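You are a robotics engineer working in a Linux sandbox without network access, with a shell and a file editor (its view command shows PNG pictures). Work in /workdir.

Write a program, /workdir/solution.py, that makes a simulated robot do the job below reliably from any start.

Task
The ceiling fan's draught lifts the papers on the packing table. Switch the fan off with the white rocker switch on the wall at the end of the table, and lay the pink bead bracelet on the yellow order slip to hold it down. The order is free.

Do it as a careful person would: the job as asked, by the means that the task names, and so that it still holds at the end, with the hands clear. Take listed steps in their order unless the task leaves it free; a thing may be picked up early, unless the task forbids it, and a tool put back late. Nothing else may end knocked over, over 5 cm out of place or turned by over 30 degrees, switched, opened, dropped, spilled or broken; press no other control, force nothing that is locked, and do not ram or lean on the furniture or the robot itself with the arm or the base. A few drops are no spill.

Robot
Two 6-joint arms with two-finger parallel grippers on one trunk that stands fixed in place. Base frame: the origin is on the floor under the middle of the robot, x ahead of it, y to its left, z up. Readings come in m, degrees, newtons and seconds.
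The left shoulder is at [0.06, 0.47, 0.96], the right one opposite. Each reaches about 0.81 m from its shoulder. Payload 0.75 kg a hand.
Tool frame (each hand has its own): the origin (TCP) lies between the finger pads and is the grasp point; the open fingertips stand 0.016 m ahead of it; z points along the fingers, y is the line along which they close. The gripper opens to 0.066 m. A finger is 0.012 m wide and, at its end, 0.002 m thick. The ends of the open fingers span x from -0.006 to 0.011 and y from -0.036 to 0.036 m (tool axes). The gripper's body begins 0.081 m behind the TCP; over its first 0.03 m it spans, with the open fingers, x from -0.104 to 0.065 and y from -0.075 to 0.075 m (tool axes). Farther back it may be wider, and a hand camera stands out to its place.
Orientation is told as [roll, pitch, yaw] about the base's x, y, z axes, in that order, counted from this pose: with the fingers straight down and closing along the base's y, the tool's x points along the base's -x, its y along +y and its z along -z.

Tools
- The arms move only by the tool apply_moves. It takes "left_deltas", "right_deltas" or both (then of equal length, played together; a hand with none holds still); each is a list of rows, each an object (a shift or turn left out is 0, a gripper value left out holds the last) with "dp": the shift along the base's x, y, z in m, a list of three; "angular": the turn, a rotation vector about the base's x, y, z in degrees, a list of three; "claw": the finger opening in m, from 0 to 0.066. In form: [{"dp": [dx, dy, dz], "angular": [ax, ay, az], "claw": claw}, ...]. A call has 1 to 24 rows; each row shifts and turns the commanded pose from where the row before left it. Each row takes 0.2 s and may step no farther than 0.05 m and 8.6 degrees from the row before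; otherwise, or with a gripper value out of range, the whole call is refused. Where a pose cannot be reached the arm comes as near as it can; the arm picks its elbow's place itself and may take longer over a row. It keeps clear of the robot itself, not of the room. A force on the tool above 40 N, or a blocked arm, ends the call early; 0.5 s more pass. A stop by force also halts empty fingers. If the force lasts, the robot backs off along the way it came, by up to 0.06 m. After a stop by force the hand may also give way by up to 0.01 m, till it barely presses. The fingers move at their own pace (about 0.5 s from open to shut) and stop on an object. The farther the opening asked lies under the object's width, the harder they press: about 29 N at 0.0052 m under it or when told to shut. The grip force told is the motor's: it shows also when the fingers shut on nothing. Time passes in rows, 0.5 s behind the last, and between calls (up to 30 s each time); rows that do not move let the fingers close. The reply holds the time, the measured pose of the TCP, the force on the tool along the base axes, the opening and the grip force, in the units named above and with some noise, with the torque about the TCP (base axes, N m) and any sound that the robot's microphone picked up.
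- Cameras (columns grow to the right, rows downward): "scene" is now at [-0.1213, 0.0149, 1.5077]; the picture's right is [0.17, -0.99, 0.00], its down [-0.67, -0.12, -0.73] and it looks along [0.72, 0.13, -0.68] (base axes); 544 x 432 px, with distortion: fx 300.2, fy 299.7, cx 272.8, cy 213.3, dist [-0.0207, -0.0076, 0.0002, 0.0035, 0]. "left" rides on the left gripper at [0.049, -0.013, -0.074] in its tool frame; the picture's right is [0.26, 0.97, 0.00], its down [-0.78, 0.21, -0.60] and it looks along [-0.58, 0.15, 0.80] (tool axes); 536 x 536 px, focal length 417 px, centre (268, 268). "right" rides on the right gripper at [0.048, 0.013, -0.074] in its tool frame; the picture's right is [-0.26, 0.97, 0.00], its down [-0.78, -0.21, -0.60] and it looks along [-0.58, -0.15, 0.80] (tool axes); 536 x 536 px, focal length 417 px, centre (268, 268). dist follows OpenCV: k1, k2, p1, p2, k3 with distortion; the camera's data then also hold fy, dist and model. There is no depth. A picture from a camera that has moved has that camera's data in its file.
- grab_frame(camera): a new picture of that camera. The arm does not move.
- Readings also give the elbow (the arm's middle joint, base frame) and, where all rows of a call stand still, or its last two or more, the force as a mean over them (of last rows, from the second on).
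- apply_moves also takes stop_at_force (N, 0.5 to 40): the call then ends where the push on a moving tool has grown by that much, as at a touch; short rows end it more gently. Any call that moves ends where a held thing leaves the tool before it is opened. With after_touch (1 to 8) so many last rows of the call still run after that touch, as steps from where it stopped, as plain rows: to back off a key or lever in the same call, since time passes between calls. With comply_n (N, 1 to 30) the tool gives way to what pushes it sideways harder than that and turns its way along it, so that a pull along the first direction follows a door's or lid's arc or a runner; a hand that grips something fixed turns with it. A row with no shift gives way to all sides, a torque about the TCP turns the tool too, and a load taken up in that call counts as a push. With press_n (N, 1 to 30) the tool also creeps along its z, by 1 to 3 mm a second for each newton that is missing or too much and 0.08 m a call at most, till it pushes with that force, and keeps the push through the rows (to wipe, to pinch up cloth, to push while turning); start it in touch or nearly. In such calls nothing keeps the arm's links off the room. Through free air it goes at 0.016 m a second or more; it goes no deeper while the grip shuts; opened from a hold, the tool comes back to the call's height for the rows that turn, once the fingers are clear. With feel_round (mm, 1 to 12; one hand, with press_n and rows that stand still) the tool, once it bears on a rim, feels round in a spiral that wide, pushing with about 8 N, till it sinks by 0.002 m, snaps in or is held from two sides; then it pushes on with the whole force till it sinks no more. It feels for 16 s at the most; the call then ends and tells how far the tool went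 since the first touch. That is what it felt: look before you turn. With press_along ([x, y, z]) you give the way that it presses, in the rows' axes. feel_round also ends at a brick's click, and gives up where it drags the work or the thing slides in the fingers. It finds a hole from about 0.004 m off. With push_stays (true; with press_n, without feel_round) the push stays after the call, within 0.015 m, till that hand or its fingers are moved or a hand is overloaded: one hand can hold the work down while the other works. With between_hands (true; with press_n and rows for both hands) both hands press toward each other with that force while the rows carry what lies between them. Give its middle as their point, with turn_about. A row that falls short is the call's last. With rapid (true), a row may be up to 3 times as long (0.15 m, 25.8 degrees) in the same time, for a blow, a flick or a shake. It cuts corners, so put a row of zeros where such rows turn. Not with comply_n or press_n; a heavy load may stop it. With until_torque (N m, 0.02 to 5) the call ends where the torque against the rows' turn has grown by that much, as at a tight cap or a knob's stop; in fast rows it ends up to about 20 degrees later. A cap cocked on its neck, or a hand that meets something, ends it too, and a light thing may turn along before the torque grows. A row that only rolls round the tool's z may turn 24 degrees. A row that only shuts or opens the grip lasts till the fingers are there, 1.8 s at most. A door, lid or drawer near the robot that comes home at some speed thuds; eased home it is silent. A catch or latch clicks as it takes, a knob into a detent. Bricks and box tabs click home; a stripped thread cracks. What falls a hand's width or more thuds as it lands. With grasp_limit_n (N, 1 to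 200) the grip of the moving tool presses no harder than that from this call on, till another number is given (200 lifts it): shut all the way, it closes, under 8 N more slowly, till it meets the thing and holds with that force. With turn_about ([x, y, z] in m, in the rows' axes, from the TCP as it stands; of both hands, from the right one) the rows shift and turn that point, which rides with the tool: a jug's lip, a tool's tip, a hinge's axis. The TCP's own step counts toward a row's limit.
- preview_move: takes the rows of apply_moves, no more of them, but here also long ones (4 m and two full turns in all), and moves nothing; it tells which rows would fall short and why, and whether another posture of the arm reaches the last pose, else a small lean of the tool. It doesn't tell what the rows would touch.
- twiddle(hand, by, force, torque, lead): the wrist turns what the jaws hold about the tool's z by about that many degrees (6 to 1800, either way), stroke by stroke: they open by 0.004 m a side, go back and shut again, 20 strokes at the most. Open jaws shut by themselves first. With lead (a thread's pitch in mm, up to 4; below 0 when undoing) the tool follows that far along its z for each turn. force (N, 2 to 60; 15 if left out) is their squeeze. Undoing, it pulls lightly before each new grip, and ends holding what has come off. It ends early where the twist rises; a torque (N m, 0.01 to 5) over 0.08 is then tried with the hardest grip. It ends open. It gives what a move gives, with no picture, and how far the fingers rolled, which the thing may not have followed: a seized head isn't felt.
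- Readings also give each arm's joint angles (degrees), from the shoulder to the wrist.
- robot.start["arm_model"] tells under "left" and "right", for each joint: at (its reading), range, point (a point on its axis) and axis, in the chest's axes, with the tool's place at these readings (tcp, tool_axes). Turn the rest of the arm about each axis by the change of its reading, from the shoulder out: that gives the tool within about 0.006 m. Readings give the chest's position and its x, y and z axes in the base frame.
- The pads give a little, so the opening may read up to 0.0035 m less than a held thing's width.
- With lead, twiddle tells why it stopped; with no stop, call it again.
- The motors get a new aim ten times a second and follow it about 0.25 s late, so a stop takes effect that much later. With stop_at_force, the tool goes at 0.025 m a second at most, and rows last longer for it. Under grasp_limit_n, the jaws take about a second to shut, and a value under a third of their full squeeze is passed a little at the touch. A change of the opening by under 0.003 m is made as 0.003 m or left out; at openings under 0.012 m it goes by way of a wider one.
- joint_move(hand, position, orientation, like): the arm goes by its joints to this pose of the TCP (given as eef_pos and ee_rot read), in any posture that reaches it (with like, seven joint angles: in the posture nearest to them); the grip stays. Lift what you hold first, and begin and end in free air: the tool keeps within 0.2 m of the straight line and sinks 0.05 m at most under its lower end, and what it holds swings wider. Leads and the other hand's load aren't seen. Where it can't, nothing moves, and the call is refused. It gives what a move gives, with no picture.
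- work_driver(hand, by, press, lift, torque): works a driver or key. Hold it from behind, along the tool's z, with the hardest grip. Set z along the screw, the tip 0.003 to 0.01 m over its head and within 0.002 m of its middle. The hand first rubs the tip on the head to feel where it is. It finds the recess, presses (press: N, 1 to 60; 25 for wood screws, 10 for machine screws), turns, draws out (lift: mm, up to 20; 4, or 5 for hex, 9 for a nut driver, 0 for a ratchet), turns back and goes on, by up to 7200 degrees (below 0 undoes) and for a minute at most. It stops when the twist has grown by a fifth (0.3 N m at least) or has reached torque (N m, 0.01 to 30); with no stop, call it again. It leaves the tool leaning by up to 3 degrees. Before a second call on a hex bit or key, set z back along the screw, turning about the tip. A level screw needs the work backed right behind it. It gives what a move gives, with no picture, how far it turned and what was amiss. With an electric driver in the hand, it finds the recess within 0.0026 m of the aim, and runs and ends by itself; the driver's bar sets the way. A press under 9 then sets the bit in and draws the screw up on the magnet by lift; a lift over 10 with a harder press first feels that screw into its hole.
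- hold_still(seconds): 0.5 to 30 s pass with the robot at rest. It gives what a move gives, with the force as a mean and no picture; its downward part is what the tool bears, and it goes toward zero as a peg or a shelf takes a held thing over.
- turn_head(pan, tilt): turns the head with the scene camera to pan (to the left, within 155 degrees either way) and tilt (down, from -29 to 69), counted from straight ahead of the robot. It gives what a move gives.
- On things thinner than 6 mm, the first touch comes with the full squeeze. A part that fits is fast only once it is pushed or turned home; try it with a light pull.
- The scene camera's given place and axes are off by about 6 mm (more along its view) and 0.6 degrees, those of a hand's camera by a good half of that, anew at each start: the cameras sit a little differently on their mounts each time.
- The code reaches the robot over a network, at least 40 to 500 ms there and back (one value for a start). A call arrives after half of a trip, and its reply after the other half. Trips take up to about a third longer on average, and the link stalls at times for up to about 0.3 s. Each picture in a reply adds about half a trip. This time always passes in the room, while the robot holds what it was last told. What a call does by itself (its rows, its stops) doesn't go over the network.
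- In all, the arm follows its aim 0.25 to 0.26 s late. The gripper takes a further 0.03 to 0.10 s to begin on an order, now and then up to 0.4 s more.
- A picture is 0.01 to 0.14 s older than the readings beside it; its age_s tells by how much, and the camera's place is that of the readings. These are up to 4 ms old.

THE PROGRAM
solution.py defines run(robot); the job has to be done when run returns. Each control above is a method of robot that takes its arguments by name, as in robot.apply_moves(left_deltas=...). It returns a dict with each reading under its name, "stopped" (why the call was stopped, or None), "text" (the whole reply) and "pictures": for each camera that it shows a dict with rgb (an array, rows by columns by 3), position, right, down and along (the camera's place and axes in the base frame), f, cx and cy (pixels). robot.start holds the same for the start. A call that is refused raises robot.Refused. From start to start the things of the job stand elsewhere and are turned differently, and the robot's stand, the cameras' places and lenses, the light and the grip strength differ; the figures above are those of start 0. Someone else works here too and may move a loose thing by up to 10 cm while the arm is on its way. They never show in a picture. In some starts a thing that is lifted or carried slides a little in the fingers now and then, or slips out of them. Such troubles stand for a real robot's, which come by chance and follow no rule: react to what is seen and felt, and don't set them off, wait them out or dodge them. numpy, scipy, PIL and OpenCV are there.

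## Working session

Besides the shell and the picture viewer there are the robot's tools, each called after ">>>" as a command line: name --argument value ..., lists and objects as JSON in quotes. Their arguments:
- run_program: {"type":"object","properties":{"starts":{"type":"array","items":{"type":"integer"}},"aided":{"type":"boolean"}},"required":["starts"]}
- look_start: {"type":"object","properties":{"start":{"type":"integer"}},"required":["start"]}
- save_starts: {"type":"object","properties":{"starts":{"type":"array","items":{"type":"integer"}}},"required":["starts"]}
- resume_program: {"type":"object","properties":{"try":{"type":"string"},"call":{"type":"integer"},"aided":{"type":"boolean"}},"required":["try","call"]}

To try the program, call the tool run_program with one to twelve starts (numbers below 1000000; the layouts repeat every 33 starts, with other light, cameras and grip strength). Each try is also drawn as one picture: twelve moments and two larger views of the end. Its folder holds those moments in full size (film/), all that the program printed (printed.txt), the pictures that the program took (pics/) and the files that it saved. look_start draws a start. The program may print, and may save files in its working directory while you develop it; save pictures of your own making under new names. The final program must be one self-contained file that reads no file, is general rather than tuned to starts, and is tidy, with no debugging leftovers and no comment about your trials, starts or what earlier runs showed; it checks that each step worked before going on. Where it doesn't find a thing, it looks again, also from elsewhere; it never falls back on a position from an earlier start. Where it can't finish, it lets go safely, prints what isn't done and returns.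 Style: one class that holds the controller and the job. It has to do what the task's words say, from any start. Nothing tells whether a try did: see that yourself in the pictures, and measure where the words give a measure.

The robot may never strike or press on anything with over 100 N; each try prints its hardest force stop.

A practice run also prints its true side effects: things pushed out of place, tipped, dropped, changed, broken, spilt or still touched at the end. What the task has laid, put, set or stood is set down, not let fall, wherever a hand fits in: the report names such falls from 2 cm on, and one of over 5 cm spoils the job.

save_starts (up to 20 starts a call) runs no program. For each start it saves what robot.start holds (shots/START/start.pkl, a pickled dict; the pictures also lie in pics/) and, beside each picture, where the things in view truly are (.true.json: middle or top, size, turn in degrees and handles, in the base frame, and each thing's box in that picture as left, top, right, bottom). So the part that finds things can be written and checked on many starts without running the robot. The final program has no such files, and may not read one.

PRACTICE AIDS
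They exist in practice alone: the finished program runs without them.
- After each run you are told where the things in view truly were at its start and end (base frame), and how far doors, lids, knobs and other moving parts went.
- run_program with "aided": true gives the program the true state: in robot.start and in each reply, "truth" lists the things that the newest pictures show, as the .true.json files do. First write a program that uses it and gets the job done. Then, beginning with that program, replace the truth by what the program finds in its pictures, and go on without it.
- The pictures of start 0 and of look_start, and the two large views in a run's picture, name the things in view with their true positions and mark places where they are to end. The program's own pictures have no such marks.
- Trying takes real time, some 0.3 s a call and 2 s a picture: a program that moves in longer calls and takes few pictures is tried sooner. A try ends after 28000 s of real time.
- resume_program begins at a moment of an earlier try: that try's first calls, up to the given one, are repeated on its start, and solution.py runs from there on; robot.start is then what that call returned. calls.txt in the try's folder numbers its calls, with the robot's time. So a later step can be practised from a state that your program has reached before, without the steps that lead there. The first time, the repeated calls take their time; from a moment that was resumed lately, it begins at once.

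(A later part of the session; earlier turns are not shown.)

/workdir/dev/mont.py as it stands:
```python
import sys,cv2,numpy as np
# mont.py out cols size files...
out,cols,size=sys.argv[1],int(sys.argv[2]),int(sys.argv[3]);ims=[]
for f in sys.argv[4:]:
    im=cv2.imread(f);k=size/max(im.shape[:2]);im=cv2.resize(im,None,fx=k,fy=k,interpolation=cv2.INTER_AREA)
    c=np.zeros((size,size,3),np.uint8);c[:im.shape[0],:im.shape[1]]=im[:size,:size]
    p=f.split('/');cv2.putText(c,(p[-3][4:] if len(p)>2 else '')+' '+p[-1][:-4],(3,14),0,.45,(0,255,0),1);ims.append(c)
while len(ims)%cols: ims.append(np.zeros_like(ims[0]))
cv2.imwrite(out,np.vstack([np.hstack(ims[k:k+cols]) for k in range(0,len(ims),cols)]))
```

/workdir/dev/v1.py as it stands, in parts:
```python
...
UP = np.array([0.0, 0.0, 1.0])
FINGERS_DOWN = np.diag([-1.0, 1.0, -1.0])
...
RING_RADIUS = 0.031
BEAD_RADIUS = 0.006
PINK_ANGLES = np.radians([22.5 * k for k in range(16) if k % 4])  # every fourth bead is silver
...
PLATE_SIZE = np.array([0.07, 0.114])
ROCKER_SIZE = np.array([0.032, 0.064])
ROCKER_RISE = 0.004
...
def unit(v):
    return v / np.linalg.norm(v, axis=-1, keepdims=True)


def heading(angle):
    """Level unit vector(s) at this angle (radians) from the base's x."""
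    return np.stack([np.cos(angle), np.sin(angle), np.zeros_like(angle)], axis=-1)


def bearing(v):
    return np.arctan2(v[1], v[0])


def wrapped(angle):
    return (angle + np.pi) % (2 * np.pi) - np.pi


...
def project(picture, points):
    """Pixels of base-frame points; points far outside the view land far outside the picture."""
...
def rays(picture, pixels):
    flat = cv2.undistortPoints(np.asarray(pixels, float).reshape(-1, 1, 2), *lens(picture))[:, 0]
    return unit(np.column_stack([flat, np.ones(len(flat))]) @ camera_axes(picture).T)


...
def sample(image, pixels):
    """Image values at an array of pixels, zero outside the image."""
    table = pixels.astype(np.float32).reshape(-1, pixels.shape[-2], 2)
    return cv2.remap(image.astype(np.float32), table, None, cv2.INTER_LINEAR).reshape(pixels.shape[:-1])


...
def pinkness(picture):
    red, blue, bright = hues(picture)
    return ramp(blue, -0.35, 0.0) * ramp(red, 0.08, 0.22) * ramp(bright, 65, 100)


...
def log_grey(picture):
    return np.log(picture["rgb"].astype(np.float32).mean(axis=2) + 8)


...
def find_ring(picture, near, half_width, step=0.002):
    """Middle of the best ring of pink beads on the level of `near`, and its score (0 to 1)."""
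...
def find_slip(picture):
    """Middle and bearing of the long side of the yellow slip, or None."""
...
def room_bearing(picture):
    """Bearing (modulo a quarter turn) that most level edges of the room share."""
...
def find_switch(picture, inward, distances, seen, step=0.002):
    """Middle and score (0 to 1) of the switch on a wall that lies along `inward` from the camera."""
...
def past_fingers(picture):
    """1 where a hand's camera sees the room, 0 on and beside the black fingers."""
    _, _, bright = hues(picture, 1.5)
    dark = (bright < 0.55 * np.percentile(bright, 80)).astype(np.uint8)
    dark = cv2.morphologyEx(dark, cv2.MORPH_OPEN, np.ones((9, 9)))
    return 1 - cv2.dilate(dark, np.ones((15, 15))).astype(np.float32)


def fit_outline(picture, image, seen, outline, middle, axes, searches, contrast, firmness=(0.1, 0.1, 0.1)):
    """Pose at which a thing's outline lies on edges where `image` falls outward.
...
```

View /workdir/dev/m.png

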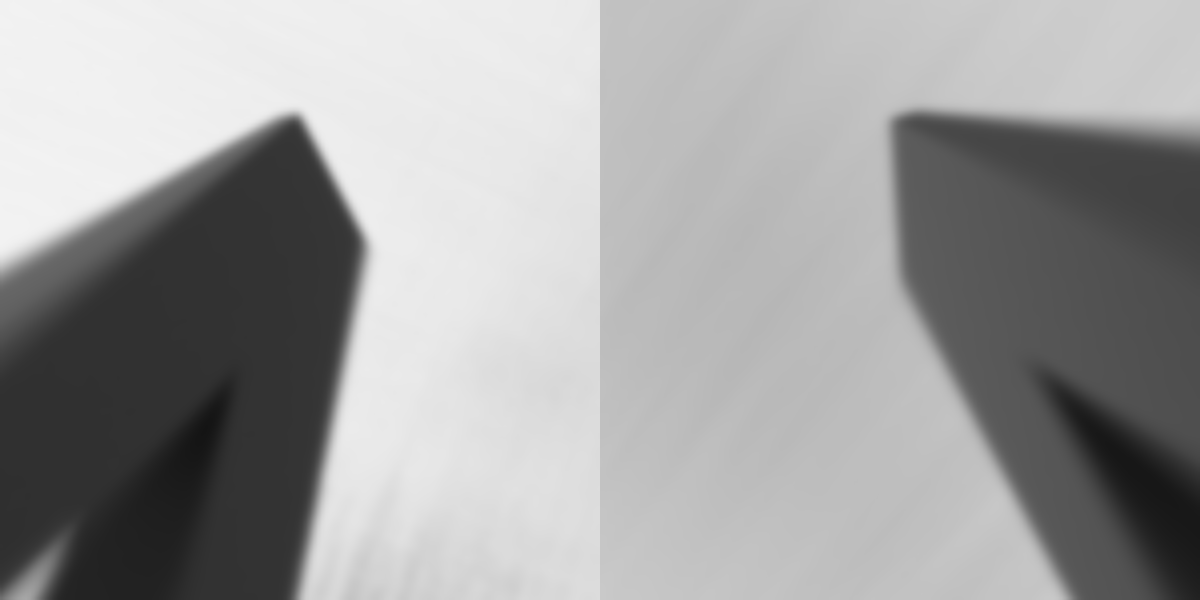

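```bash
cd /workdir && python3 - <<'E'
import numpy as np
M=np.array([[0.0476, -0.256, -0.7757, -0.5768], [0.0128, 0.9667, -0.2055, -0.1526], [-0.0729, -0.0002, -0.5966, 0.8025]])
c,A=M[:,0],M[:,1:]
for Y in(.033,.0335):
  for px,y in(((130.3,215.75),-Y),((405.7,146.4),Y),((130.3,214),-Y),((403.9,146.4),Y),((146.8,246.7),-Y),((406,185.5),Y),((129.5,335.7),-Y),((448.7,266.4),Y)):
    d=A@np.r_[(np.array(px)-268)/417,1];print(px,np.round((c+d*(y-c[1])/d[1])*1000,1))
E
```

```text
(130.3, 215.75) [  7.  -33.   17.2]
(405.7, 146.4) [ 8.8 33.  14.2]
(130.3, 214) [  7.3 -33.   17.6]
(403.9, 146.4) [ 8.2 33.  15.8]
(146.8, 246.7) [ -2.5 -33.   17.3]
(406, 185.5) [-1.7 33.  16.5]
(129.5, 335.7) [ -8.2 -33.   -9.2]
(448.7, 266.4) [ -4.2  33.  -12. ]
(130.3, 215.75) [  6.6 -33.5  18.2]
(405.7, 146.4) [ 7.8 33.5 16.3]
(130.3, 214) [  6.9 -33.5  18.6]
(403.9, 146.4) [ 7.2 33.5 18. ]
(146.8, 246.7) [ -3.  -33.5  18.3]
(406, 185.5) [-3.  33.5 18.7]
(129.5, 335.7) [ -8.8 -33.5  -8.5]
(448.7, 266.4) [ -5.5  33.5 -10.5]
```

```bash
cd /workdir && cat >> dev/v1.py <<'E'


def switch_outline(middle, axes):
    """Edges of the rocker's face and of the plate behind it; the axes are across, inward, up."""
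    points, tangents, outward = [], [], []
    for size, depth in ((ROCKER_SIZE, 0), (PLATE_SIZE, ROCKER_RISE)):
        across, up = axes[:, 0] * size[0] / 2, axes[:, 2] * size[1] / 2
        for side, along in ((across, up), (-across, up), (up, across), (-up, across)):
            for share in np.linspace(-0.85, 0.85, 14):
                points.append(middle + depth * axes[:, 1] + side + share * along)
                tangents.append(along)
                outward.append(side)
    return np.array(points), unit(np.array(tangents)), unit(np.array(outward))


def ring_outline(middle, axes, eye):
    """Inner and outer rims of the pink beads as seen from `eye`."""
    spokes = heading(PINK_ANGLES) @ axes.T
    beads = middle + RING_RADIUS * spokes
    sight = unit(beads - eye)
    across = unit(np.cross(sight, np.cross(axes[:, 2], spokes)))
    along = np.cross(sight, across)
    turns = np.radians([side + turn for side in (0, 180) for turn in range(-54, 55, 18)])[:, None, None]
    outward = np.cos(turns) * across + np.sin(turns) * along
    parts = beads + 0.95 * BEAD_RADIUS * outward, np.cross(sight, outward), outward
    return tuple(part.reshape(-1, 3) for part in parts)


def fit_ring(picture, middle):
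    """Middle, axes (x through a silver bead) and seen share of the ring that is close to `middle`."""
    pink, eye = pinkness(picture), picture["position"]
    turns = np.radians(np.arange(0, 90, 2.5))
    beads = middle + RING_RADIUS * heading(turns[:, None] + PINK_ANGLES)
    cover = ndimage.gaussian_filter1d(sample(pink, project(picture, beads)).sum(axis=1), 3, mode="wrap")
    axes = Rotation.from_euler("z", turns[cover.argmax()]).as_matrix()
    return fit_outline(picture, pink, past_fingers(picture), lambda *pose: ring_outline(*pose, eye),
                       middle, axes, (0.006, 0.004, 0.002, 0.002), 0.4)


def tip_corners(picture, expected):
    """Pixels of the leading corners of the two open fingertips, each close to an expected pixel."""
    red = cv2.GaussianBlur(picture["rgb"][..., 0], (0, 0), 1)
    corners = []
    for col, row in expected.astype(int):
        window = red[row - 60:row + 60, col - 60:col + 60]
        dark = cv2.threshold(window, 0, 1, cv2.THRESH_BINARY_INV + cv2.THRESH_OTSU)[1]
        labels, _ = ndimage.label(cv2.morphologyEx(dark, cv2.MORPH_OPEN, np.ones((2, 2))))
        finger = np.argwhere(labels == np.bincount(labels.ravel())[1:].argmax() + 1)[:, ::-1]
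        lead = finger @ [0.75 * np.sign(picture["cx"] - col), -1]
        corners.append(finger[lead.argmax()] + [col - 60, row - 60])
    return np.array(corners)


# ---------------------------------------------------------------- the robot at its job

TIP = np.array([0.0025, 0.0, 0.017])
TIP_CORNERS = np.array([[0.0072, -0.0334, 0.017], [0.0072, 0.0334, 0.017]])
WRIST_TO_TIP = 0.217
OPEN = 0.066


def tool_axes(yaw, pitch):
    return Rotation.from_euler("yz", [pitch, yaw]).as_matrix() @ FINGERS_DOWN


class Job:
    def __init__(self, robot):
        self.robot = robot
        self.reading = robot.start
        hands = ("left", "right")
        self.aim = {hand: self.pose(hand) for hand in hands}
        self.attitude = {hand: np.zeros(2) for hand in hands}
        self.home = {hand: self.tip(hand) for hand in hands}
        self.camera_shift = {hand: np.zeros(3) for hand in hands}
        self.shoulder = {hand: np.add(robot.start["arm_model"][hand]["point"][1], robot.start["chest position"])
                         for hand in hands}
        self.clicks = 0

    def note(self, reply):
        self.reading = reply
        heard = [line for line in reply["text"].splitlines() if line.startswith("heard")]
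        self.clicks += " ".join(heard).count("click")

    def pose(self, hand):
        turn = Rotation.from_euler("xyz", self.reading[f"{hand}_ee_rot"], degrees=True)
        return np.array(self.reading[f"{hand}_eef_pos"]), turn.as_matrix() @ FINGERS_DOWN

    def tip(self, hand):
        position, axes = self.pose(hand)
        return position + axes @ TIP

    def aimed_tip(self, hand):
        position, axes = self.aim[hand]
        return position + axes @ TIP

    def move(self, hand, tip, attitude=None, claw=None, step=0.035, wait=0, **options):
        first_tip, first_attitude = self.aimed_tip(hand), self.attitude[hand]
        turn = np.zeros(2) if attitude is None else attitude - first_attitude
        count = int(max(np.linalg.norm(tip - first_tip) / step, np.degrees(np.linalg.norm(turn)) / 7)) + 1
        shares = np.arange(1, count + 1) / count
        for batch in np.array_split(shares, (count + 19) // 20):
            rows = []
            for share in batch:
                position, axes = self.aim[hand]
                self.attitude[hand] = first_attitude + share * turn
                spin = Rotation.from_matrix(tool_axes(*self.attitude[hand]) @ axes.T).as_rotvec(degrees=True)
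                spin *= 8.5 / max(np.linalg.norm(spin), 8.5)
                axes = Rotation.from_rotvec(spin, degrees=True).as_matrix() @ axes
                self.aim[hand] = first_tip + share * (tip - first_tip) - axes @ TIP, axes
                rows.append({"dp": (self.aim[hand][0] - position).tolist(), "angular": spin.tolist()})
            if claw is not None:
                rows[0]["claw"] = claw
            self.note(self.robot.apply_moves(**{f"{hand}_deltas": rows + [{}] * wait}, **options))
            if self.reading["stopped"]:
                self.aim[hand] = self.pose(hand)
                return False
        return True

    def shift(self, hand, offset, **options):
        return self.move(hand, self.aimed_tip(hand) + offset, **options)

    def settle(self, hand, tip, tolerance=0.0012):
        for _ in range(4):
            miss = tip - self.tip(hand)
            if np.linalg.norm(miss) < tolerance:
                break
            self.shift(hand, 0.8 * miss)

    def look(self, camera):
        picture = dict(self.robot.grab_frame(camera=camera)["pictures"][camera])
        if camera != "scene":
            picture["position"] = picture["position"] + self.pose(camera)[1] @ self.camera_shift[camera]
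        return picture

    def calibrate(self, hand, picture):
        position, axes = self.pose(hand)
        corners = position + TIP_CORNERS @ axes.T
        sight = rays(picture, tip_corners(picture, project(picture, corners)))
        across = np.eye(3) - sight[:, :, None] * sight[:, None, :]
        wanted = (across @ (corners - picture["position"])[:, :, None]).ravel()
        shift, misfit = np.linalg.lstsq(across.reshape(6, 3), wanted)[:2]
        print('calib', hand, (axes.T @ shift * 1000).round(1), np.sqrt(misfit) * 1000)
        self.camera_shift[hand] = self.camera_shift[hand] + axes.T @ shift
        picture["position"] = picture["position"] + shift
E
cat > dev/spy.py <<'E'


class Spy:
    def __init__(s, robot, verbose=True):
        s.r = robot; s.start = robot.start; s.Refused = robot.Refused; s.T = {}; s.log = []; s.last = robot.start; s.v = verbose; s.tr(robot.start)
    def tr(s, rep):
        for x in rep.get('truth') or []: s.T[x['name']] = x
    def __getattr__(s, name):
        def f(**kw):
            rep = getattr(s.r, name)(**kw); s.tr(rep)
            if name == 'grab_frame':
                c = kw['camera']; s.log.append((c, rep['pictures'][c], {k: v for k, v in s.last.items() if k not in ('pictures', 'text', 'arm_model')}, dict(s.T)))
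                if s.v: print('   pic', len(s.log) - 1, c)
            elif name != 'preview_move':
                s.last = l = rep
                h = 'left' if 'left_deltas' in kw else 'right'
                known = ('t:', 'left_', 'right_', 'chest', 'head pan', 'left joints allow', 'right joints allow', 'stops so far')
                ex = [x for x in l['text'].split('\n') if not x.startswith(known)]
                j = s.job; j.reading = rep
                if s.v or ex:
                    B = s.T.get('bead bracelet', {})
                    print('  ', name[:5], h[0], l['t'], 'tip', (j.tip(h) * 1000).round(1), 'lag', ((j.tip(h) - j.aimed_tip(h)) * 1000).round(1), 'F', l[h + '_ft_force'], 'g', l[h + '_finger_gap'], l[h + '_grip_force'],
                          (B.get('centre'), B.get('tilt')) if h == 'right' else s.T.get('fan wall switch', {}).get('now'), *ex)
            return rep
        return f
    def save(s):
        import pickle
        pickle.dump(s.log, open('log.pkl', 'wb'))
E
cat > dev/e3.py <<'E'


def run(robot):
    np.set_printoptions(suppress=True)
    spy=Spy(robot); j=spy.job=Job(spy)
    try: test(spy,j)
    finally: spy.save()

def test(robot,j):
    mm=lambda v:(np.array(v)*1000).round(1)
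    scene=robot.start['pictures']['scene']
    j.calibrate('right',dict(robot.start['pictures']['right']))
    b=room_bearing(scene);n=heading(b)
    sw,sc=find_switch(scene,n,np.geomspace(.55,1.2,16),np.ones(scene['rgb'].shape[:2]))
    ring,_=find_ring(scene,np.array([.55,-.1,.756]),.4);slip,sb=find_slip(scene)
    j.note(robot.turn_head(pan=float(np.degrees(b)-115),tilt=-14));j.look('scene')
    for lean in np.radians(np.arange(12,35)):
        if np.linalg.norm(sw-WRIST_TO_TIP*heading(b-lean)-j.shoulder['left'])<.555: break
    att=np.array([b-lean,-np.pi/2]);print('lean',np.degrees(lean))
    j.move('left',sw-.13*heading(att[0])-.07*UP,att)
    p=j.look('left');j.calibrate('left',p)
    D=(sw-p['position'])@n
    sw,sc=find_switch(p,n,D*np.geomspace(.82,1.22,9),past_fingers(p))
    ax=np.column_stack([np.cross(n,UP),n,UP]);ax0=ax
    tr=robot.T['fan wall switch']['handles'][0]
    sw,ax,sh=fit_outline(p,log_grey(p),past_fingers(p),switch_outline,sw,ax,(.006,.003,.002),.02)
    print('SW',sc,sh,mm(sw-tr),Rotation.from_matrix(ax@ax0.T).as_rotvec(degrees=True).round(1))
    for d in(.05,.015):
        j.move('left',sw-d*n,claw=0.0,wait=1)
        p=j.look('left')
        sw,ax,sh=fit_outline(p,log_grey(p),past_fingers(p),switch_outline,sw,ax,(.008,.004,.002),.02,(1,1,1))
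        print('SW',sh,mm(sw-tr),Rotation.from_matrix(ax@ax0.T).as_rotvec(degrees=True).round(1))
    for rep in range(3 if robot.start['pictures']['scene']['f']==269.9 else 1):
        j.shift('left',sw-.006*n-j.tip('left'));c0=j.clicks
        for i in range(9):
            if not j.shift('left',.002*n,wait=1) or j.clicks>c0: break
        print('click at',mm((j.tip('left')-sw)@ax0))
        j.shift('left',-.03*n)
        j.look('scene')
    j.shift('left',-.12*heading(att[0]))
    j.move('left',j.home['left'],np.zeros(2),claw=OPEN)
    j.note(robot.turn_head(pan=-5,tilt=45))
    S=j.shoulder['right'];psi=np.radians(20)
    for lean in np.radians(np.arange(10,33)):
        if max(np.linalg.norm(x-WRIST_TO_TIP*tool_axes(bearing(x-S)+np.pi-psi,lean)[:,2]-S) for x in(ring,slip))<.58: break
    print('lean',np.degrees(lean))
    att=np.array([bearing(ring-S)+np.pi-psi,lean]);scene_ring=ring
    j.move('right',ring+.16*UP,att)
    j.move('right',ring+.06*UP)
    for k,h in enumerate((.05,.035,.016,0)):
        p=j.look('right')
        c,sc=find_ring(p,ring,.13);ring,ax,sh=fit_ring(p,c)
        print('RING',round(sc,2),round(sh,2),mm(ring-robot.T['bead bracelet']['centre']),np.degrees(ax[:2,2]).round(1))
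        if k==0:
            j.move('right',ring+h*UP);continue
        spokes=heading(PINK_ANGLES)@ax.T
        spoke=spokes[(spokes@heading(att[0]+np.pi/2)).argmax()]
        bead=ring+RING_RADIUS*spoke
        if k==1: att[0]+=wrapped(bearing(spoke)-np.pi/2-att[0])
        goal=bead+.004*tool_axes(*att)[:,2]
        if k==1: j.move('right',goal+h*UP,att,claw=.036)
        elif h: j.shift('right',goal+h*UP-j.tip('right'))
    print('goal',mm(goal))
    j.shift('right',goal+.005*UP-j.tip('right'))
    for i in range(5): j.shift('right',-.002*UP,wait=1)
    j.look('right')
    j.shift('right',.002*UP,claw=0.,wait=4);z0=j.tip('right')[2]
    j.look('right')
    j.shift('right',.04*UP,step=.012)
    p=j.look('right');c,sc=find_ring(p,j.tip('right')+.004*UP,.05);held,ax,sh=fit_ring(p,c)
    off=(held-j.tip('right'))@j.pose('right')[1];print('HELD',sc,sh,mm(off),np.degrees(ax[:2,2]).round(1))
    slip=np.array(robot.T['order slip']['centre'])
    att=np.array([bearing(slip-S)+np.pi-psi,lean]);goal=slip-tool_axes(*att)@off;goal[2]=z0
    j.move('right',goal+.04*UP,att,step=.02)
    j.look('right');j.look('scene')
    j.shift('right',goal+.015*UP-j.tip('right'))
    j.shift('right',-.025*UP,stop_at_force=5)
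    j.look('right')
    j.shift('right',0*UP,claw=.03,wait=3)
    j.shift('right',.07*UP,step=.015)
    j.shift('right',0*UP,claw=OPEN)
    j.look('right')
    j.shift('right',.1*UP)
    j.move('right',j.home['right'],np.zeros(2))
    j.look('scene')
E
cat dev/v1.py dev/spy.py dev/e3.py > solution.py; python3 -c "import solution"
```

```text
(no output)
```

>>> run_program --starts '[1]' --aided true

```text
start 1: the program ran to its end; ended at 91 s after 76 calls; force stops 0; side effects: none; picture: runs/006_start1/film.png
truly, at the start (base frame, m): fan wall switch middle [0.701, 0.348, 1.2], slid to -0.0 (shut 0.0, open 0.002); bead bracelet middle [0.462, -0.107, 0.756], turned 141.0 degrees; order slip middle [0.654, -0.237, 0.75], turned -45.0 degrees; hall door middle [0.333, 0.759, 0.999], turned to 0.0 degrees (shut 0.0, open 100.0)
truly, at the end (base frame, m): fan wall switch middle [0.701, 0.348, 1.2], slid to -0.0 (shut 0.0, open 0.002); bead bracelet middle [0.558, -0.175, 0.762], turned 110.0 degrees; order slip middle [0.655, -0.229, 0.75], turned -45.0 degrees; hall door middle [0.333, 0.759, 0.999], turned to 0.0 degrees (shut 0.0, open 100.0)
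truly, parts that move: fan wall switch slides from 0 (shut) to 2 (open) mm: -0 at the start, -0 to 2.1 on the way, -0 at the end; hall door turns from 0 (shut) to 100 (open) degrees: 0 at the start, 0 to 0 on the way, 0 at the end; eyelet press ram slides from 0 (shut) to 55 (open) mm: -0 at the start, -0 to -0 on the way, -0 at the end; eyelet press lever turns from 0 (shut) to 50 (open) degrees: -0 at the start, -0 to -0 on the way, -0 at the end; seal embosser handle turns from 0 (shut) to 18 (open) degrees: -0 at the start, -0 to -0 on the way, -0 at the end; bracelet drawer slides from 0 (shut) to 392 (open) mm: 0 at the start, 0 to 0 on the way, 0 at the end
107, 0.756], 0)
   apply r 62.4 tip [ 476.3 -135.5  753.2] lag [-3.3 -1.1  1.1] F [-3.9, -3.0, 5.9] g 0.0359 0.0 ([0.462, -0.107, 0.756], 0)
   apply r 63.4 tip [ 476.3 -135.4  752.7] lag [-3.3 -1.   2.6] F [-5.6, -3.2, 7.4] g 0.0359 0.0 ([0.462, -0.107, 0.756], 0)
   apply r 64.5 tip [ 476.8 -134.7  752.4] lag [-2.8 -0.3  4.3] F [0.8, 1.3, 10.2] g 0.0359 0.1 ([0.462, -0.107, 0.756], 0)
   apply r 65.6 tip [ 477.2 -134.2  752.3] lag [-2.4  0.1  6.2] F [-1.2, -1.0, 11.5] g 0.0357 0.1 ([0.462, -0.107, 0.756], 0)
   apply r 66.7 tip [ 477.6 -134.1  752.4] lag [-2.1  0.2  8.3] F [0.1, -0.7, 12.2] g 0.0357 0.0 ([0.462, -0.107, 0.756], 0)
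   pic 11 right
   apply r 68.7 tip [ 477.2 -130.7  752.2] lag [-2.5  3.6  6.1] F [-4.0, -1.6, 7.1] g 0.0158 25.4 ([0.461, -0.102, 0.756], 0)
   pic 12 right
   apply r 70.4 tip [ 469.8 -140.6  762.5] lag [ -9.8  -6.2 -23.6] F [4.2, 4.8, -9.3] g 0.0155 25.1 ([0.454, -0.112, 0.766], 2)
   pic 13 right
HELD 0.4615859389305115 0.44047619047619047 [  0.5 -33.1  -6.2] [ 4.1 -0.5]
   apply r 73.5 tip [ 588.6 -223.   786.4] lag [-67.3  47.   -5.8] F [5.9, 4.0, 0.2] g 0.0 19.6 ([0.558, -0.175, 0.762], 10) stopped in row 8 (right hand): the held thing left the tool; the commanded pose is now the measured one
   pic 14 right
   pic 15 scene
   apply r 75.4 tip [ 652.8 -270.3  771.8] lag [-3.1 -0.3  4.6] F [-27.9, -10.0, 2.2] g 0.0 19.5 ([0.558, -0.175, 0.762], 10)
   apply r 77.4 tip [ 654.1 -269.8  751.6] lag [-1.8  0.3  9.4] F [8.5, 2.6, -0.7] g 0.0 19.0 ([0.558, -0.175, 0.762], 10) stopped in row 1 (right hand): the force on the tool changed by as much as was asked; the commanded pose now lies on the row's line, as far along as the tool got
   pic 16 right
   apply r 79.2 tip [ 653.2 -272.6  755.1] lag [-0.9 -2.9  3.5] F [-16.5, -7.1, 1.8] g 0.03 0.1 ([0.558, -0.175, 0.762], 10)
   apply r 80.9 tip [ 649.8 -274.7  799.9] lag [ -4.4  -4.9 -21.7] F [-2.2, -1.1, -8.8] g 0.03 0.0 ([0.558, -0.175, 0.762], 10)
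   apply r 82.0 tip [ 649.8 -274.8  801. ] lag [ -4.4  -5.  -20.6] F [-1.6, -0.7, -8.5] g 0.0659 0.0 ([0.558, -0.175, 0.762], 10)
   pic 17 right
   apply r 83.5 tip [ 658.8 -271.2  926.8] lag [ 4.6 -1.4  5.2] F [-25.4, -9.7, -4.5] g 0.0659 0.1 ([0.558, -0.175, 0.762], 10)
   apply r 87.0 tip [ 479.1 -369.8 1035.3] lag [10.   3.6  0.2] F [20.8, 7.3, 5.0] g 0.0659 0.2 ([0.558, -0.175, 0.762], 10)
   apply r 90.4 tip [ 310.1 -468.  1151. ] lag [12.8  1.6 10.4] F [13.4, 0.9, 9.5] g 0.0659 0.0 ([0.558, -0.175, 0.762], 10)
   pic 18 scene
```

```bash
cd /workdir && grep -v "pic " runs/006_start1/printed.txt | head -56 | cut -c1-170; P=runs/006_start1/pics; python3 dev/mont.py dev/m.png 5 320 $(ls $P/*_left.png | tail -3) $(ls $P/*_right.png | tail -10) $(ls $P/*_scene.png | tail -2)
```

```text
calib right [-4.3 -3.   0.2] [0.31208696]
   turn_ r 3.7 tip [ 297.3 -469.7 1140.6] lag [0. 0. 0.] F [-0.4, 0.3, -1.6] g 0.0659 0.1 ([0.462, -0.107, 0.756], 0)
lean 14.999999999999998
   apply l 7.5 tip [ 584.3  297.9 1116.4] lag [-3.7  1.8 -6.6] F [-10.3, 9.7, -0.2] g 0.0659 0.1 -0.0
calib left [-4.9  0.2  2.2] [0.27226995]
SW 0.24679355323314667 1.0 [-2.3 13.6 -3.1] [-1.4  0.8  2.8]
   apply l 9.7 tip [ 659.1  324.4 1189. ] lag [-2.2  0.1 -7.9] F [-17.0, 8.8, -4.7] g 0.0 19.2 -0.0
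SW 0.45535714285714285 [-0.7  9.8 -3.7] [-1.5  0.4  3. ]
   apply l 11.1 tip [ 686.3  345.1 1189.1] lag [-1.4 -0.1 -7.2] F [-18.3, 8.9, -4.8] g 0.0 19.4 -0.0
SW 0.375 [ 0.5  9.5 -3.4] [-1.5  0.3  3.2]
   apply l 12.3 tip [ 695.6  350.1 1195.9] lag [-1.2 -1.3 -7.9] F [-18.6, 8.3, -5.4] g 0.0 19.7 -0.0
   apply l 13.4 tip [ 697.3  352.  1196.1] lag [-0.9 -0.8 -7.7] F [-20.0, 9.0, -5.4] g 0.0 20.0 -0.0
   apply l 14.5 tip [ 698.4  352.8 1197.1] lag [-1.2 -1.5 -6.7] F [-20.3, 9.5, -5.6] g 0.0 20.1 -0.0
   apply l 15.6 tip [ 700.4  354.1 1197.3] lag [-0.6 -1.5 -6.5] F [-20.9, 9.8, -6.2] g 0.0 19.7 -0.0
   apply l 16.7 tip [ 701.3  354.1 1197.4] lag [-1.1 -2.9 -6.4] F [-22.2, 8.8, -6.2] g 0.0 19.9 0.0001
   apply l 17.8 tip [ 702.3  354.1 1197.5] lag [-1.5 -4.3 -6.3] F [-22.7, 8.0, -6.2] g 0.0 19.7 0.001
   apply l 18.9 tip [ 703.5  354.9 1197.6] lag [-1.7 -5.  -6.2] F [-23.7, 7.2, -7.1] g 0.0 19.6 0.0021 heard: click
click at [3.2 2.4 1. ]
   apply l 19.8 tip [ 693.5  334.5 1180.7] lag [  9.4  -4.1 -23.1] F [18.8, -9.7, 3.7] g 0.0 19.3 -0.0
   apply l 20.9 tip [ 694.6  349.1 1187.8] lag [  8.8  -6.3 -31.9] F [2.4, -0.6, -6.9] g 0.0 19.3 -0.0
   apply l 22.0 tip [ 695.3  350.5 1192.7] lag [  8.   -6.3 -27. ] F [3.8, -3.4, -4.4] g 0.0 19.3 -0.0
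   apply l 23.1 tip [ 696.   351.5 1192.5] lag [  7.3  -6.7 -27.2] F [-1.1, -0.9, -6.4] g 0.0 19.6 -0.0
   apply l 24.2 tip [ 697.3  354.  1194.2] lag [  7.2  -5.6 -25.5] F [0.9, -1.3, -4.7] g 0.0 19.6 -0.0
   apply l 25.2 tip [ 697.9  355.4 1194.3] lag [  6.4  -5.6 -25.4] F [-4.7, 0.0, -6.4] g 0.0 19.8 -0.0
   apply l 26.3 tip [ 698.5  356.5 1196.3] lag [  5.6  -6.  -23.4] F [-6.8, 0.6, -5.9] g 0.0 19.0 -0.0
   apply l 27.4 tip [ 699.1  356.6 1199.1] lag [  4.7  -7.3 -20.6] F [-10.6, 2.7, -7.6] g 0.0 20.1 0.0004
   apply l 28.5 tip [ 699.7  357.1 1199.4] lag [  3.9  -8.2 -20.3] F [-12.2, 2.1, -8.3] g 0.0 19.3 0.0011 heard: click
click at [-1.   1.2  2.7]
   apply l 29.4 tip [ 686.   338.5 1191.7] lag [ 11.4  -5.6 -28. ] F [23.9, -12.2, 3.8] g 0.0 19.8 -0.0
   apply l 30.6 tip [ 689.8  351.6 1200.4] lag [  5.9  -5.3 -24.3] F [-4.4, 0.9, -6.6] g 0.0 19.7 -0.0
   apply l 31.7 tip [ 691.   353.4 1201.5] lag [  5.7  -4.8 -23.2] F [-4.8, 1.8, -6.1] g 0.0 19.5 -0.0
   apply l 32.8 tip [ 692.   355.2 1203.2] lag [  5.3  -4.5 -21.5] F [-6.7, 2.0, -7.0] g 0.0 20.0 -0.0
   apply l 33.8 tip [ 692.7  356.8 1205.1] lag [  4.6  -4.3 -19.5] F [-8.6, 2.2, -6.5] g 0.0 19.3 -0.0
   apply l 34.9 tip [ 693.5  358.8 1207.4] lag [  4.   -3.7 -17.3] F [-10.6, 3.7, -6.5] g 0.0 19.7 -0.0
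   apply l 36.0 tip [ 694.3  360.6 1208.7] lag [  3.4  -3.3 -16. ] F [-12.4, 4.9, -7.3] g 0.0 19.7 -0.0
   apply l 37.1 tip [ 694.3  360.7 1210.4] lag [  2.   -4.7 -14.3] F [-14.4, 4.6, -7.0] g 0.0 19.8 -0.0
   apply l 38.2 tip [ 695.1  360.9 1212. ] lag [  1.3  -5.8 -12.7] F [-16.8, 5.8, -7.9] g 0.0 19.2 0.0007
   apply l 39.3 tip [ 696.   361.8 1212.2] lag [  0.8  -6.4 -12.5] F [-19.8, 5.1, -9.3] g 0.0 19.4 0.0017 heard: click
click at [-6.9  1.9 15.5]
   apply l 40.2 tip [ 685.3  341.2 1197.7] lag [ 11.3  -5.7 -27. ] F [23.0, -11.7, 4.4] g 0.0 19.8 -0.0
   apply l 41.9 tip [ 579.   278.4 1204.5] lag [  8.9  -8.6 -20.2] F [15.2, -13.4, 3.8] g 0.0 20.0 -0.0
   apply l 45.4 tip [ 299.2  467.6 1141.6] lag [ 1.5 -2.   0.8] F [-2.5, -0.7, -4.3] g 0.0659 0.1 -0.0
   turn_ r 47.4 tip [ 297.3 -469.7 1140.6] lag [0. 0. 0.] F [0.0, 0.2, -1.3] g 0.0659 0.1 ([0.462, -0.107, 0.756], 0)
lean 14.999999999999998
   apply r 51.1 tip [ 370.  -284.6 1027.5] lag [-4.6 -2.7 -0.8] F [-12.5, -8.4, -6.6] g 0.0659 0.0 ([0.462, -0.107, 0.756], 0)
   apply r 55.0 tip [447.  -98.4 913. ] lag [-5.  -4.4 -3. ] F [-12.8, -14.4, -0.9] g 0.0659 0.0 ([0.462, -0.107, 0.756], 0)
   apply r 56.2 tip [450.3 -94.6 821.4] lag [-1.7 -0.6  5.4] F [3.1, 3.1, 5.2] g 0.0659 0.1 ([0.462, -0.107, 0.756], 0)
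RING 0.81 0.49 [-3.6  2.4  0.6] [ 1.4 -2.4]
   apply r 57.5 tip [ 455.8 -104.2  810.1] lag [-2.6  0.5  3.5] F [2.4, 4.1, 5.3] g 0.0659 0.0 ([0.462, -0.107, 0.756], 0)
RING 0.8 0.55 [-3.   2.1  0.9] [ 0.9 -2.2]
   apply r 58.9 tip [ 471.7 -130.4  789.5] lag [-2.6  1.4  2.8] F [2.9, 4.0, 5.6] g 0.0359 0.0 ([0.462, -0.107, 0.756], 0)
RING 0.63 0.51 [-1.7  1.5  1.9] [ 0.6 -1.4]
   apply r 60.1 tip [ 474.7 -132.7  769.8] lag [-3.5  1.2  3.3] F [2.2, 2.8, 6.6] g 0.0359 0.0 ([0.462, -0.107, 0.756], 0)
RING 0.56 0.42 [-1.2  0.8  1.6] [ 1.  -2.3]
goal [ 476.1 -133.2  752.4]
   apply r 61.3 tip [ 475.9 -134.2  756.1] lag [-3.8  0.2  2. ] F [-1.8, -0.6, 5.6] g 0.0359 0.1 ([0.462, -0.107, 0.756], 0)
```

View /workdir/dev/m.png

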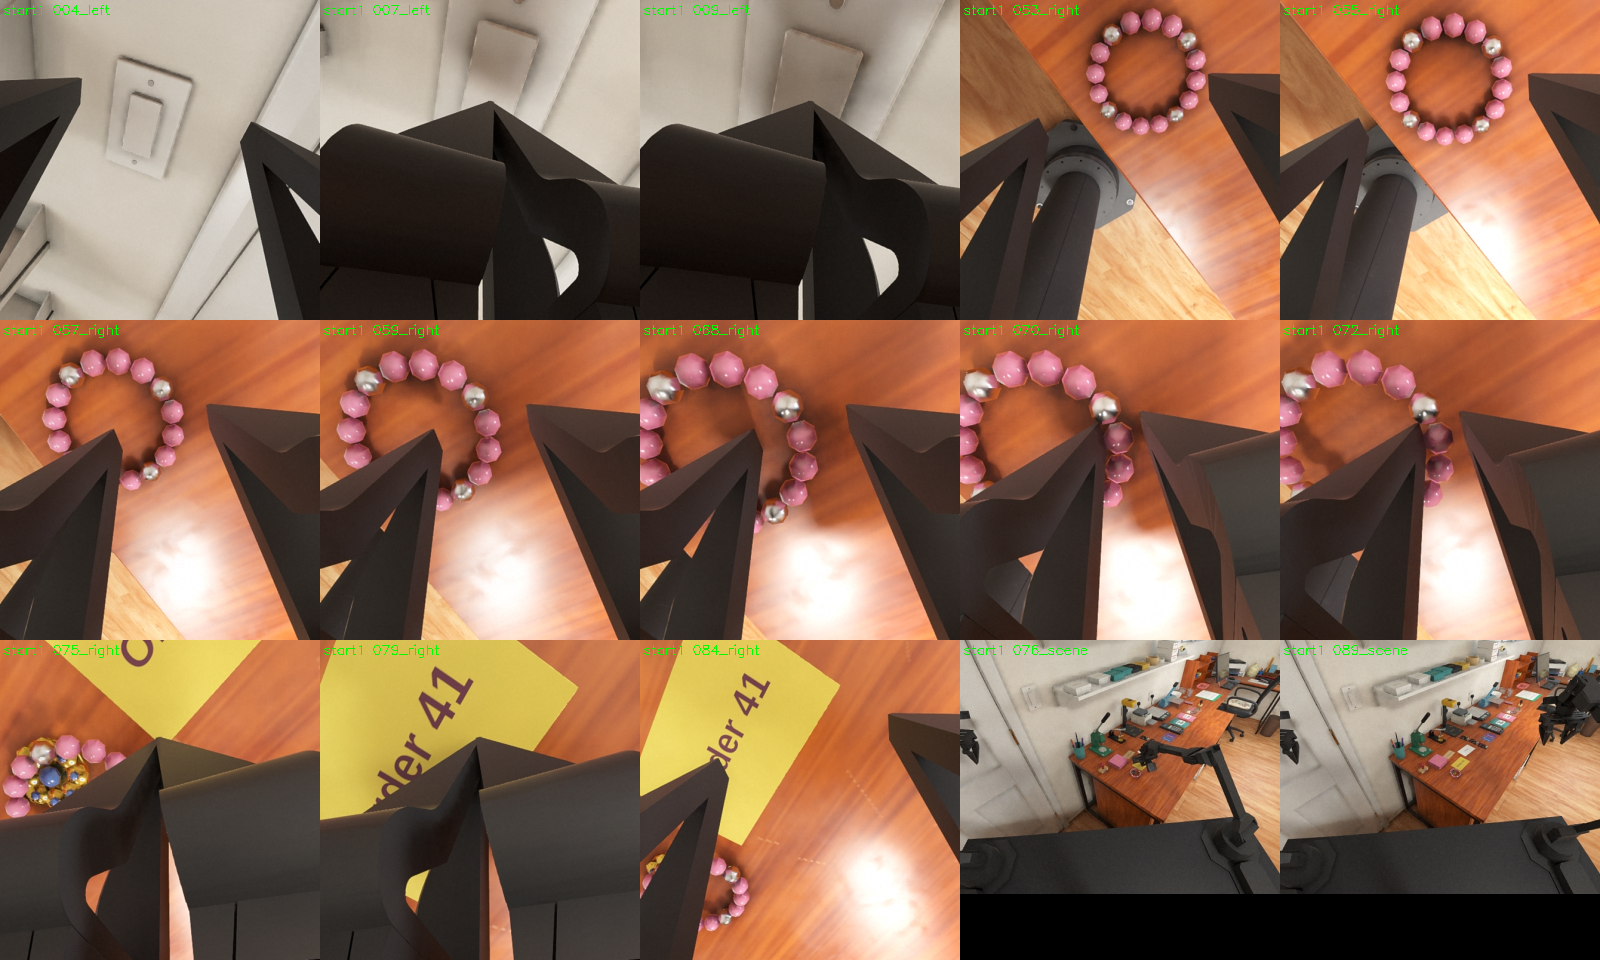

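```bash
cd /workdir && cat > dev/e4.py <<'E'


def run(robot):
    np.set_printoptions(suppress=True,linewidth=200)
    j=Job(robot);M=robot.start['arm_model']['right']
    def fk(q):
        R=np.eye(3);t=np.zeros(3)
        for a,p,q0,qq in zip(M['axis'],M['point'],M['at'],q):
            r=Rotation.from_rotvec(np.array(a)*np.radians(qq-q0)).as_matrix()
            t=t+R@(np.array(p)-r@np.array(p));R=R@r
        return R@M['tcp']+t+[0,0,.96],R@np.array(M['tool_axes']).T
    def show(tag):
        p,R=j.aim['right'];q=np.array(j.reading['right_joint angles'])
        def f(x):
            a,b=fk(x);return np.r_[(a-p)*10,Rotation.from_matrix(b@R.T).as_rotvec()]
        qc=least_squares(f,q).x;i=[0,1,3,4,5,6]
        print(f"{tag:10s}",j.reading['t'],'z',round(j.tip('right')[2]*1000-850,1),'lag',((j.tip('right')-j.aimed_tip('right'))*1000).round(1),'qc',qc[[1,3]].round(1),'dq',(q-qc)[i].round(1),j.reading['right_ft_force'],j.reading['stopped'] or '')
    S=j.shoulder['right'];P=np.array([.46,-.12,.85]);att=np.array([bearing(P-S)+np.pi-.35,.3])
    j.move('right',P+.1*UP,att);show('arrive')
    def reset():
        j.move('right',P+.12*UP);j.move('right',P+.01*UP);j.move('right',P);show('DOWN')
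    reset()
    j.shift('right',.04*UP,step=.012);show('up40 slow')
    j.note(robot.hold_still(seconds=3));show('hold3')
    j.shift('right',0*UP,wait=10);show('still')
    for i in range(5): j.shift('right',.005*UP);show('up5')
    j.shift('right',np.array([.05,-.03,0]),step=.02);show('side')
    j.shift('right',np.array([.05,-.03,0]),step=.02);show('side')
    j.shift('right',np.array([.05,-.03,0]),step=.02);show('side')
    reset()
    j.shift('right',.04*UP,step=.05);show('up40 fast')
    j.shift('right',0*UP,wait=2);show('still')
    for i in range(6): j.shift('right',np.array([.025,-.015,0]),step=.02);show('side')
    reset()
    j.shift('right',.04*UP,step=.003);show('up40 vslow')
    reset()
    for i in range(7): j.shift('right',.01*UP);show('up10')
    for i in range(7): j.shift('right',-.01*UP);show('dn10')
    r=heading(bearing(P-S));t=np.cross(UP,r)
    for n,d in(('out',r),('in',-r),('left',t),('right',-t)):
        for i in range(4): j.shift('right',.004*d);show(n)
E
cat dev/v1.py dev/e4.py > solution.py
```

```text
(no output)
```

>>> run_program --starts '[1]' --aided true

```text
start 1: the program ran to its end; ended at 79 s after 64 calls; force stops 0; side effects: none; picture: runs/007_start1/film.png
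truly, at the start (base frame, m): fan wall switch middle [0.701, 0.348, 1.2], slid to -0.0 (shut 0.0, open 0.002); bead bracelet middle [0.462, -0.107, 0.756], turned 141.0 degrees; order slip middle [0.654, -0.237, 0.75], turned -45.0 degrees; hall door middle [0.333, 0.759, 0.999], turned to 0.0 degrees (shut 0.0, open 100.0)
truly, at the end (base frame, m): fan wall switch middle [0.701, 0.348, 1.2], slid to -0.0 (shut 0.0, open 0.002); bead bracelet middle [0.462, -0.107, 0.756], turned 141.0 degrees; paid stamp middle [0.608, 0.028, 0.785], turned -45.0 degrees; gift box lid middle [0.668, -0.074, 0.777], turned -132.0 degrees; gift box middle [0.668, -0.074, 0.765], turned -132.0 degrees; hang tag middle [0.757, -0.163, 0.75], turned -40.0 degrees; hall door middle [0.333, 0.759, 0.999], turned to 0.0 degrees (shut 0.0, open 100.0); eyelet press ram middle [0.808, 0.03, 0.837], slid to -0.0 (shut 0.0, open 0.055); thank you card middle [0.795, -0.301, 0.75], turned -49.0 degrees; eyelet press lever middle [0.79, 0.013, 1.005], turned to -0.0 degrees (shut 0.0, open 50.0); pen middle [0.752, 0.172, 0.825], turned -135.0 degrees; pen middle [0.747, 0.203, 0.825], turned 153.0 degrees; pen middle [0.783, 0.167, 0.825], turned -63.0 degrees
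truly, parts that move: fan wall switch slides from 0 (shut) to 2 (open) mm: -0 at the start, -0 to -0 on the way, -0 at the end; hall door turns from 0 (shut) to 100 (open) degrees: 0 at the start, 0 to 0 on the way, 0 at the end; eyelet press lever turns from 0 (shut) to 50 (open) degrees: -0 at the start, -0 to -0 on the way, -0 at the end; eyelet press ram slides from 0 (shut) to 55 (open) mm: -0 at the start, -0 to -0 on the way, -0 at the end; seal embosser handle turns from 0 (shut) to 18 (open) degrees: -0 at the start, -0 to -0 on the way, -0 at the end
 -1.8  -2.2 -10.5] qc [26.1 82.7] dq [-0.2  1.8 -1.3  0.6  2.1 -0.7] [11.3, 9.6, 2.1] 
dn10       61.0 z 34.9 lag [-1.7 -1.3 -5.1] qc [26.8 83.6] dq [-0.2  1.1 -1.2  0.6  2.  -0.8] [8.6, 6.7, 4.0] 
dn10       61.9 z 31.4 lag [-0.8 -0.9  1.4] qc [27.5 84.5] dq [-0.2  0.4 -1.3  0.6  2.  -0.8] [4.6, 3.6, 6.7] 
dn10       62.8 z 23.5 lag [-0.3 -0.3  3.5] qc [28.3 85.3] dq [-0.2  0.2 -1.3  0.6  2.1 -0.9] [2.9, 1.6, 6.5] 
dn10       63.7 z 13.4 lag [-1.1 -0.9  3.4] qc [29.1 86. ] dq [-0.2  0.  -1.1  0.6  2.  -0.9] [2.4, 2.5, 5.9] 
dn10       64.6 z 3.1 lag [-0.3 -0.3  3.1] qc [29.9 86.6] dq [-0.2  0.2 -1.2  0.7  2.  -1. ] [3.2, 2.0, 6.5] 
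out        65.5 z -1.7 lag [-3.7 -3.2 -1.7] qc [30.6 85.4] dq [-0.2  0.1 -0.2  0.6  1.5 -0.8] [-13.3, -12.8, 0.4] 
out        66.4 z -1.6 lag [-3.7 -3.4 -1.6] qc [31.3 84.2] dq [-0.1  0.1 -0.1  0.6  1.4 -0.6] [-14.1, -13.5, 0.0] 
out        67.3 z -2.4 lag [-4.1 -3.3 -2.4] qc [32.  82.9] dq [-0.1  0.1  0.1  0.5  1.3 -0.6] [-14.8, -13.6, 1.2] 
out        68.2 z -1.8 lag [-4.1 -3.5 -1.8] qc [32.7 81.6] dq [-0.1 -0.   0.1  0.4  1.3 -0.4] [-14.9, -13.8, -0.3] 
in         69.1 z -1.9 lag [-1.2 -0.9 -1.9] qc [32.  82.9] dq [-0.1  0.7 -1.2  0.5  2.  -0.6] [5.8, 5.8, 2.6] 
in         70.2 z -8.5 lag [-2.2 -1.8 -8.5] qc [31.3 84.2] dq [-0.1  1.5 -1.3  0.6  2.  -0.7] [9.5, 9.2, 1.9] 
in         71.1 z -15.4 lag [ -3.5  -3.1 -15.4] qc [30.6 85.4] dq [-0.2  2.2 -1.2  0.6  2.  -0.9] [13.8, 12.7, -2.7] 
in         72.0 z -19.7 lag [ -4.1  -3.9 -19.7] qc [29.9 86.6] dq [-0.2  2.7 -1.2  0.7  1.9 -0.9] [16.8, 15.6, -5.3] 
left       72.9 z -20.0 lag [ -4.3  -4.8 -20. ] qc [29.9 86.6] dq [-0.2  2.6 -1.   0.7  1.9 -0.9] [16.4, 15.5, -5.2] 
left       73.8 z -20.0 lag [ -4.1  -5.1 -20. ] qc [30.  86.5] dq [-0.2  2.5 -0.9  0.8  1.8 -0.9] [13.0, 11.6, -5.0] 
left       74.7 z -20.0 lag [ -3.8  -5.1 -20. ] qc [30.  86.4] dq [-0.2  2.5 -0.8  0.8  1.6 -1. ] [7.7, 5.8, -6.9] 
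left       75.6 z -19.9 lag [ -3.7  -5.2 -19.9] qc [30.1 86.3] dq [-0.2  2.4 -0.7  0.8  1.5 -0.9] [10.2, 10.0, -5.8] 
right      76.5 z -19.9 lag [ -6.1  -2.4 -19.9] qc [30.  86.4] dq [ 0.2  2.5 -0.8  0.6  1.6 -0.4] [5.5, 7.0, -6.7] 
right      77.4 z -19.9 lag [ -5.7  -3.1 -19.9] qc [30.  86.5] dq [ 0.2  2.5 -0.9  0.6  1.8 -0.4] [10.0, 12.0, -5.7] 
right      78.3 z -19.9 lag [ -5.5  -3.5 -19.9] qc [29.9 86.6] dq [ 0.   2.6 -1.   0.5  1.9 -0.5] [10.7, 12.2, -5.7] 
right      79.2 z -19.9 lag [ -5.6  -3.3 -19.9] qc [29.9 86.6] dq [ 0.   2.6 -1.   0.5  1.9 -0.5] [13.6, 13.5, -5.9]
```

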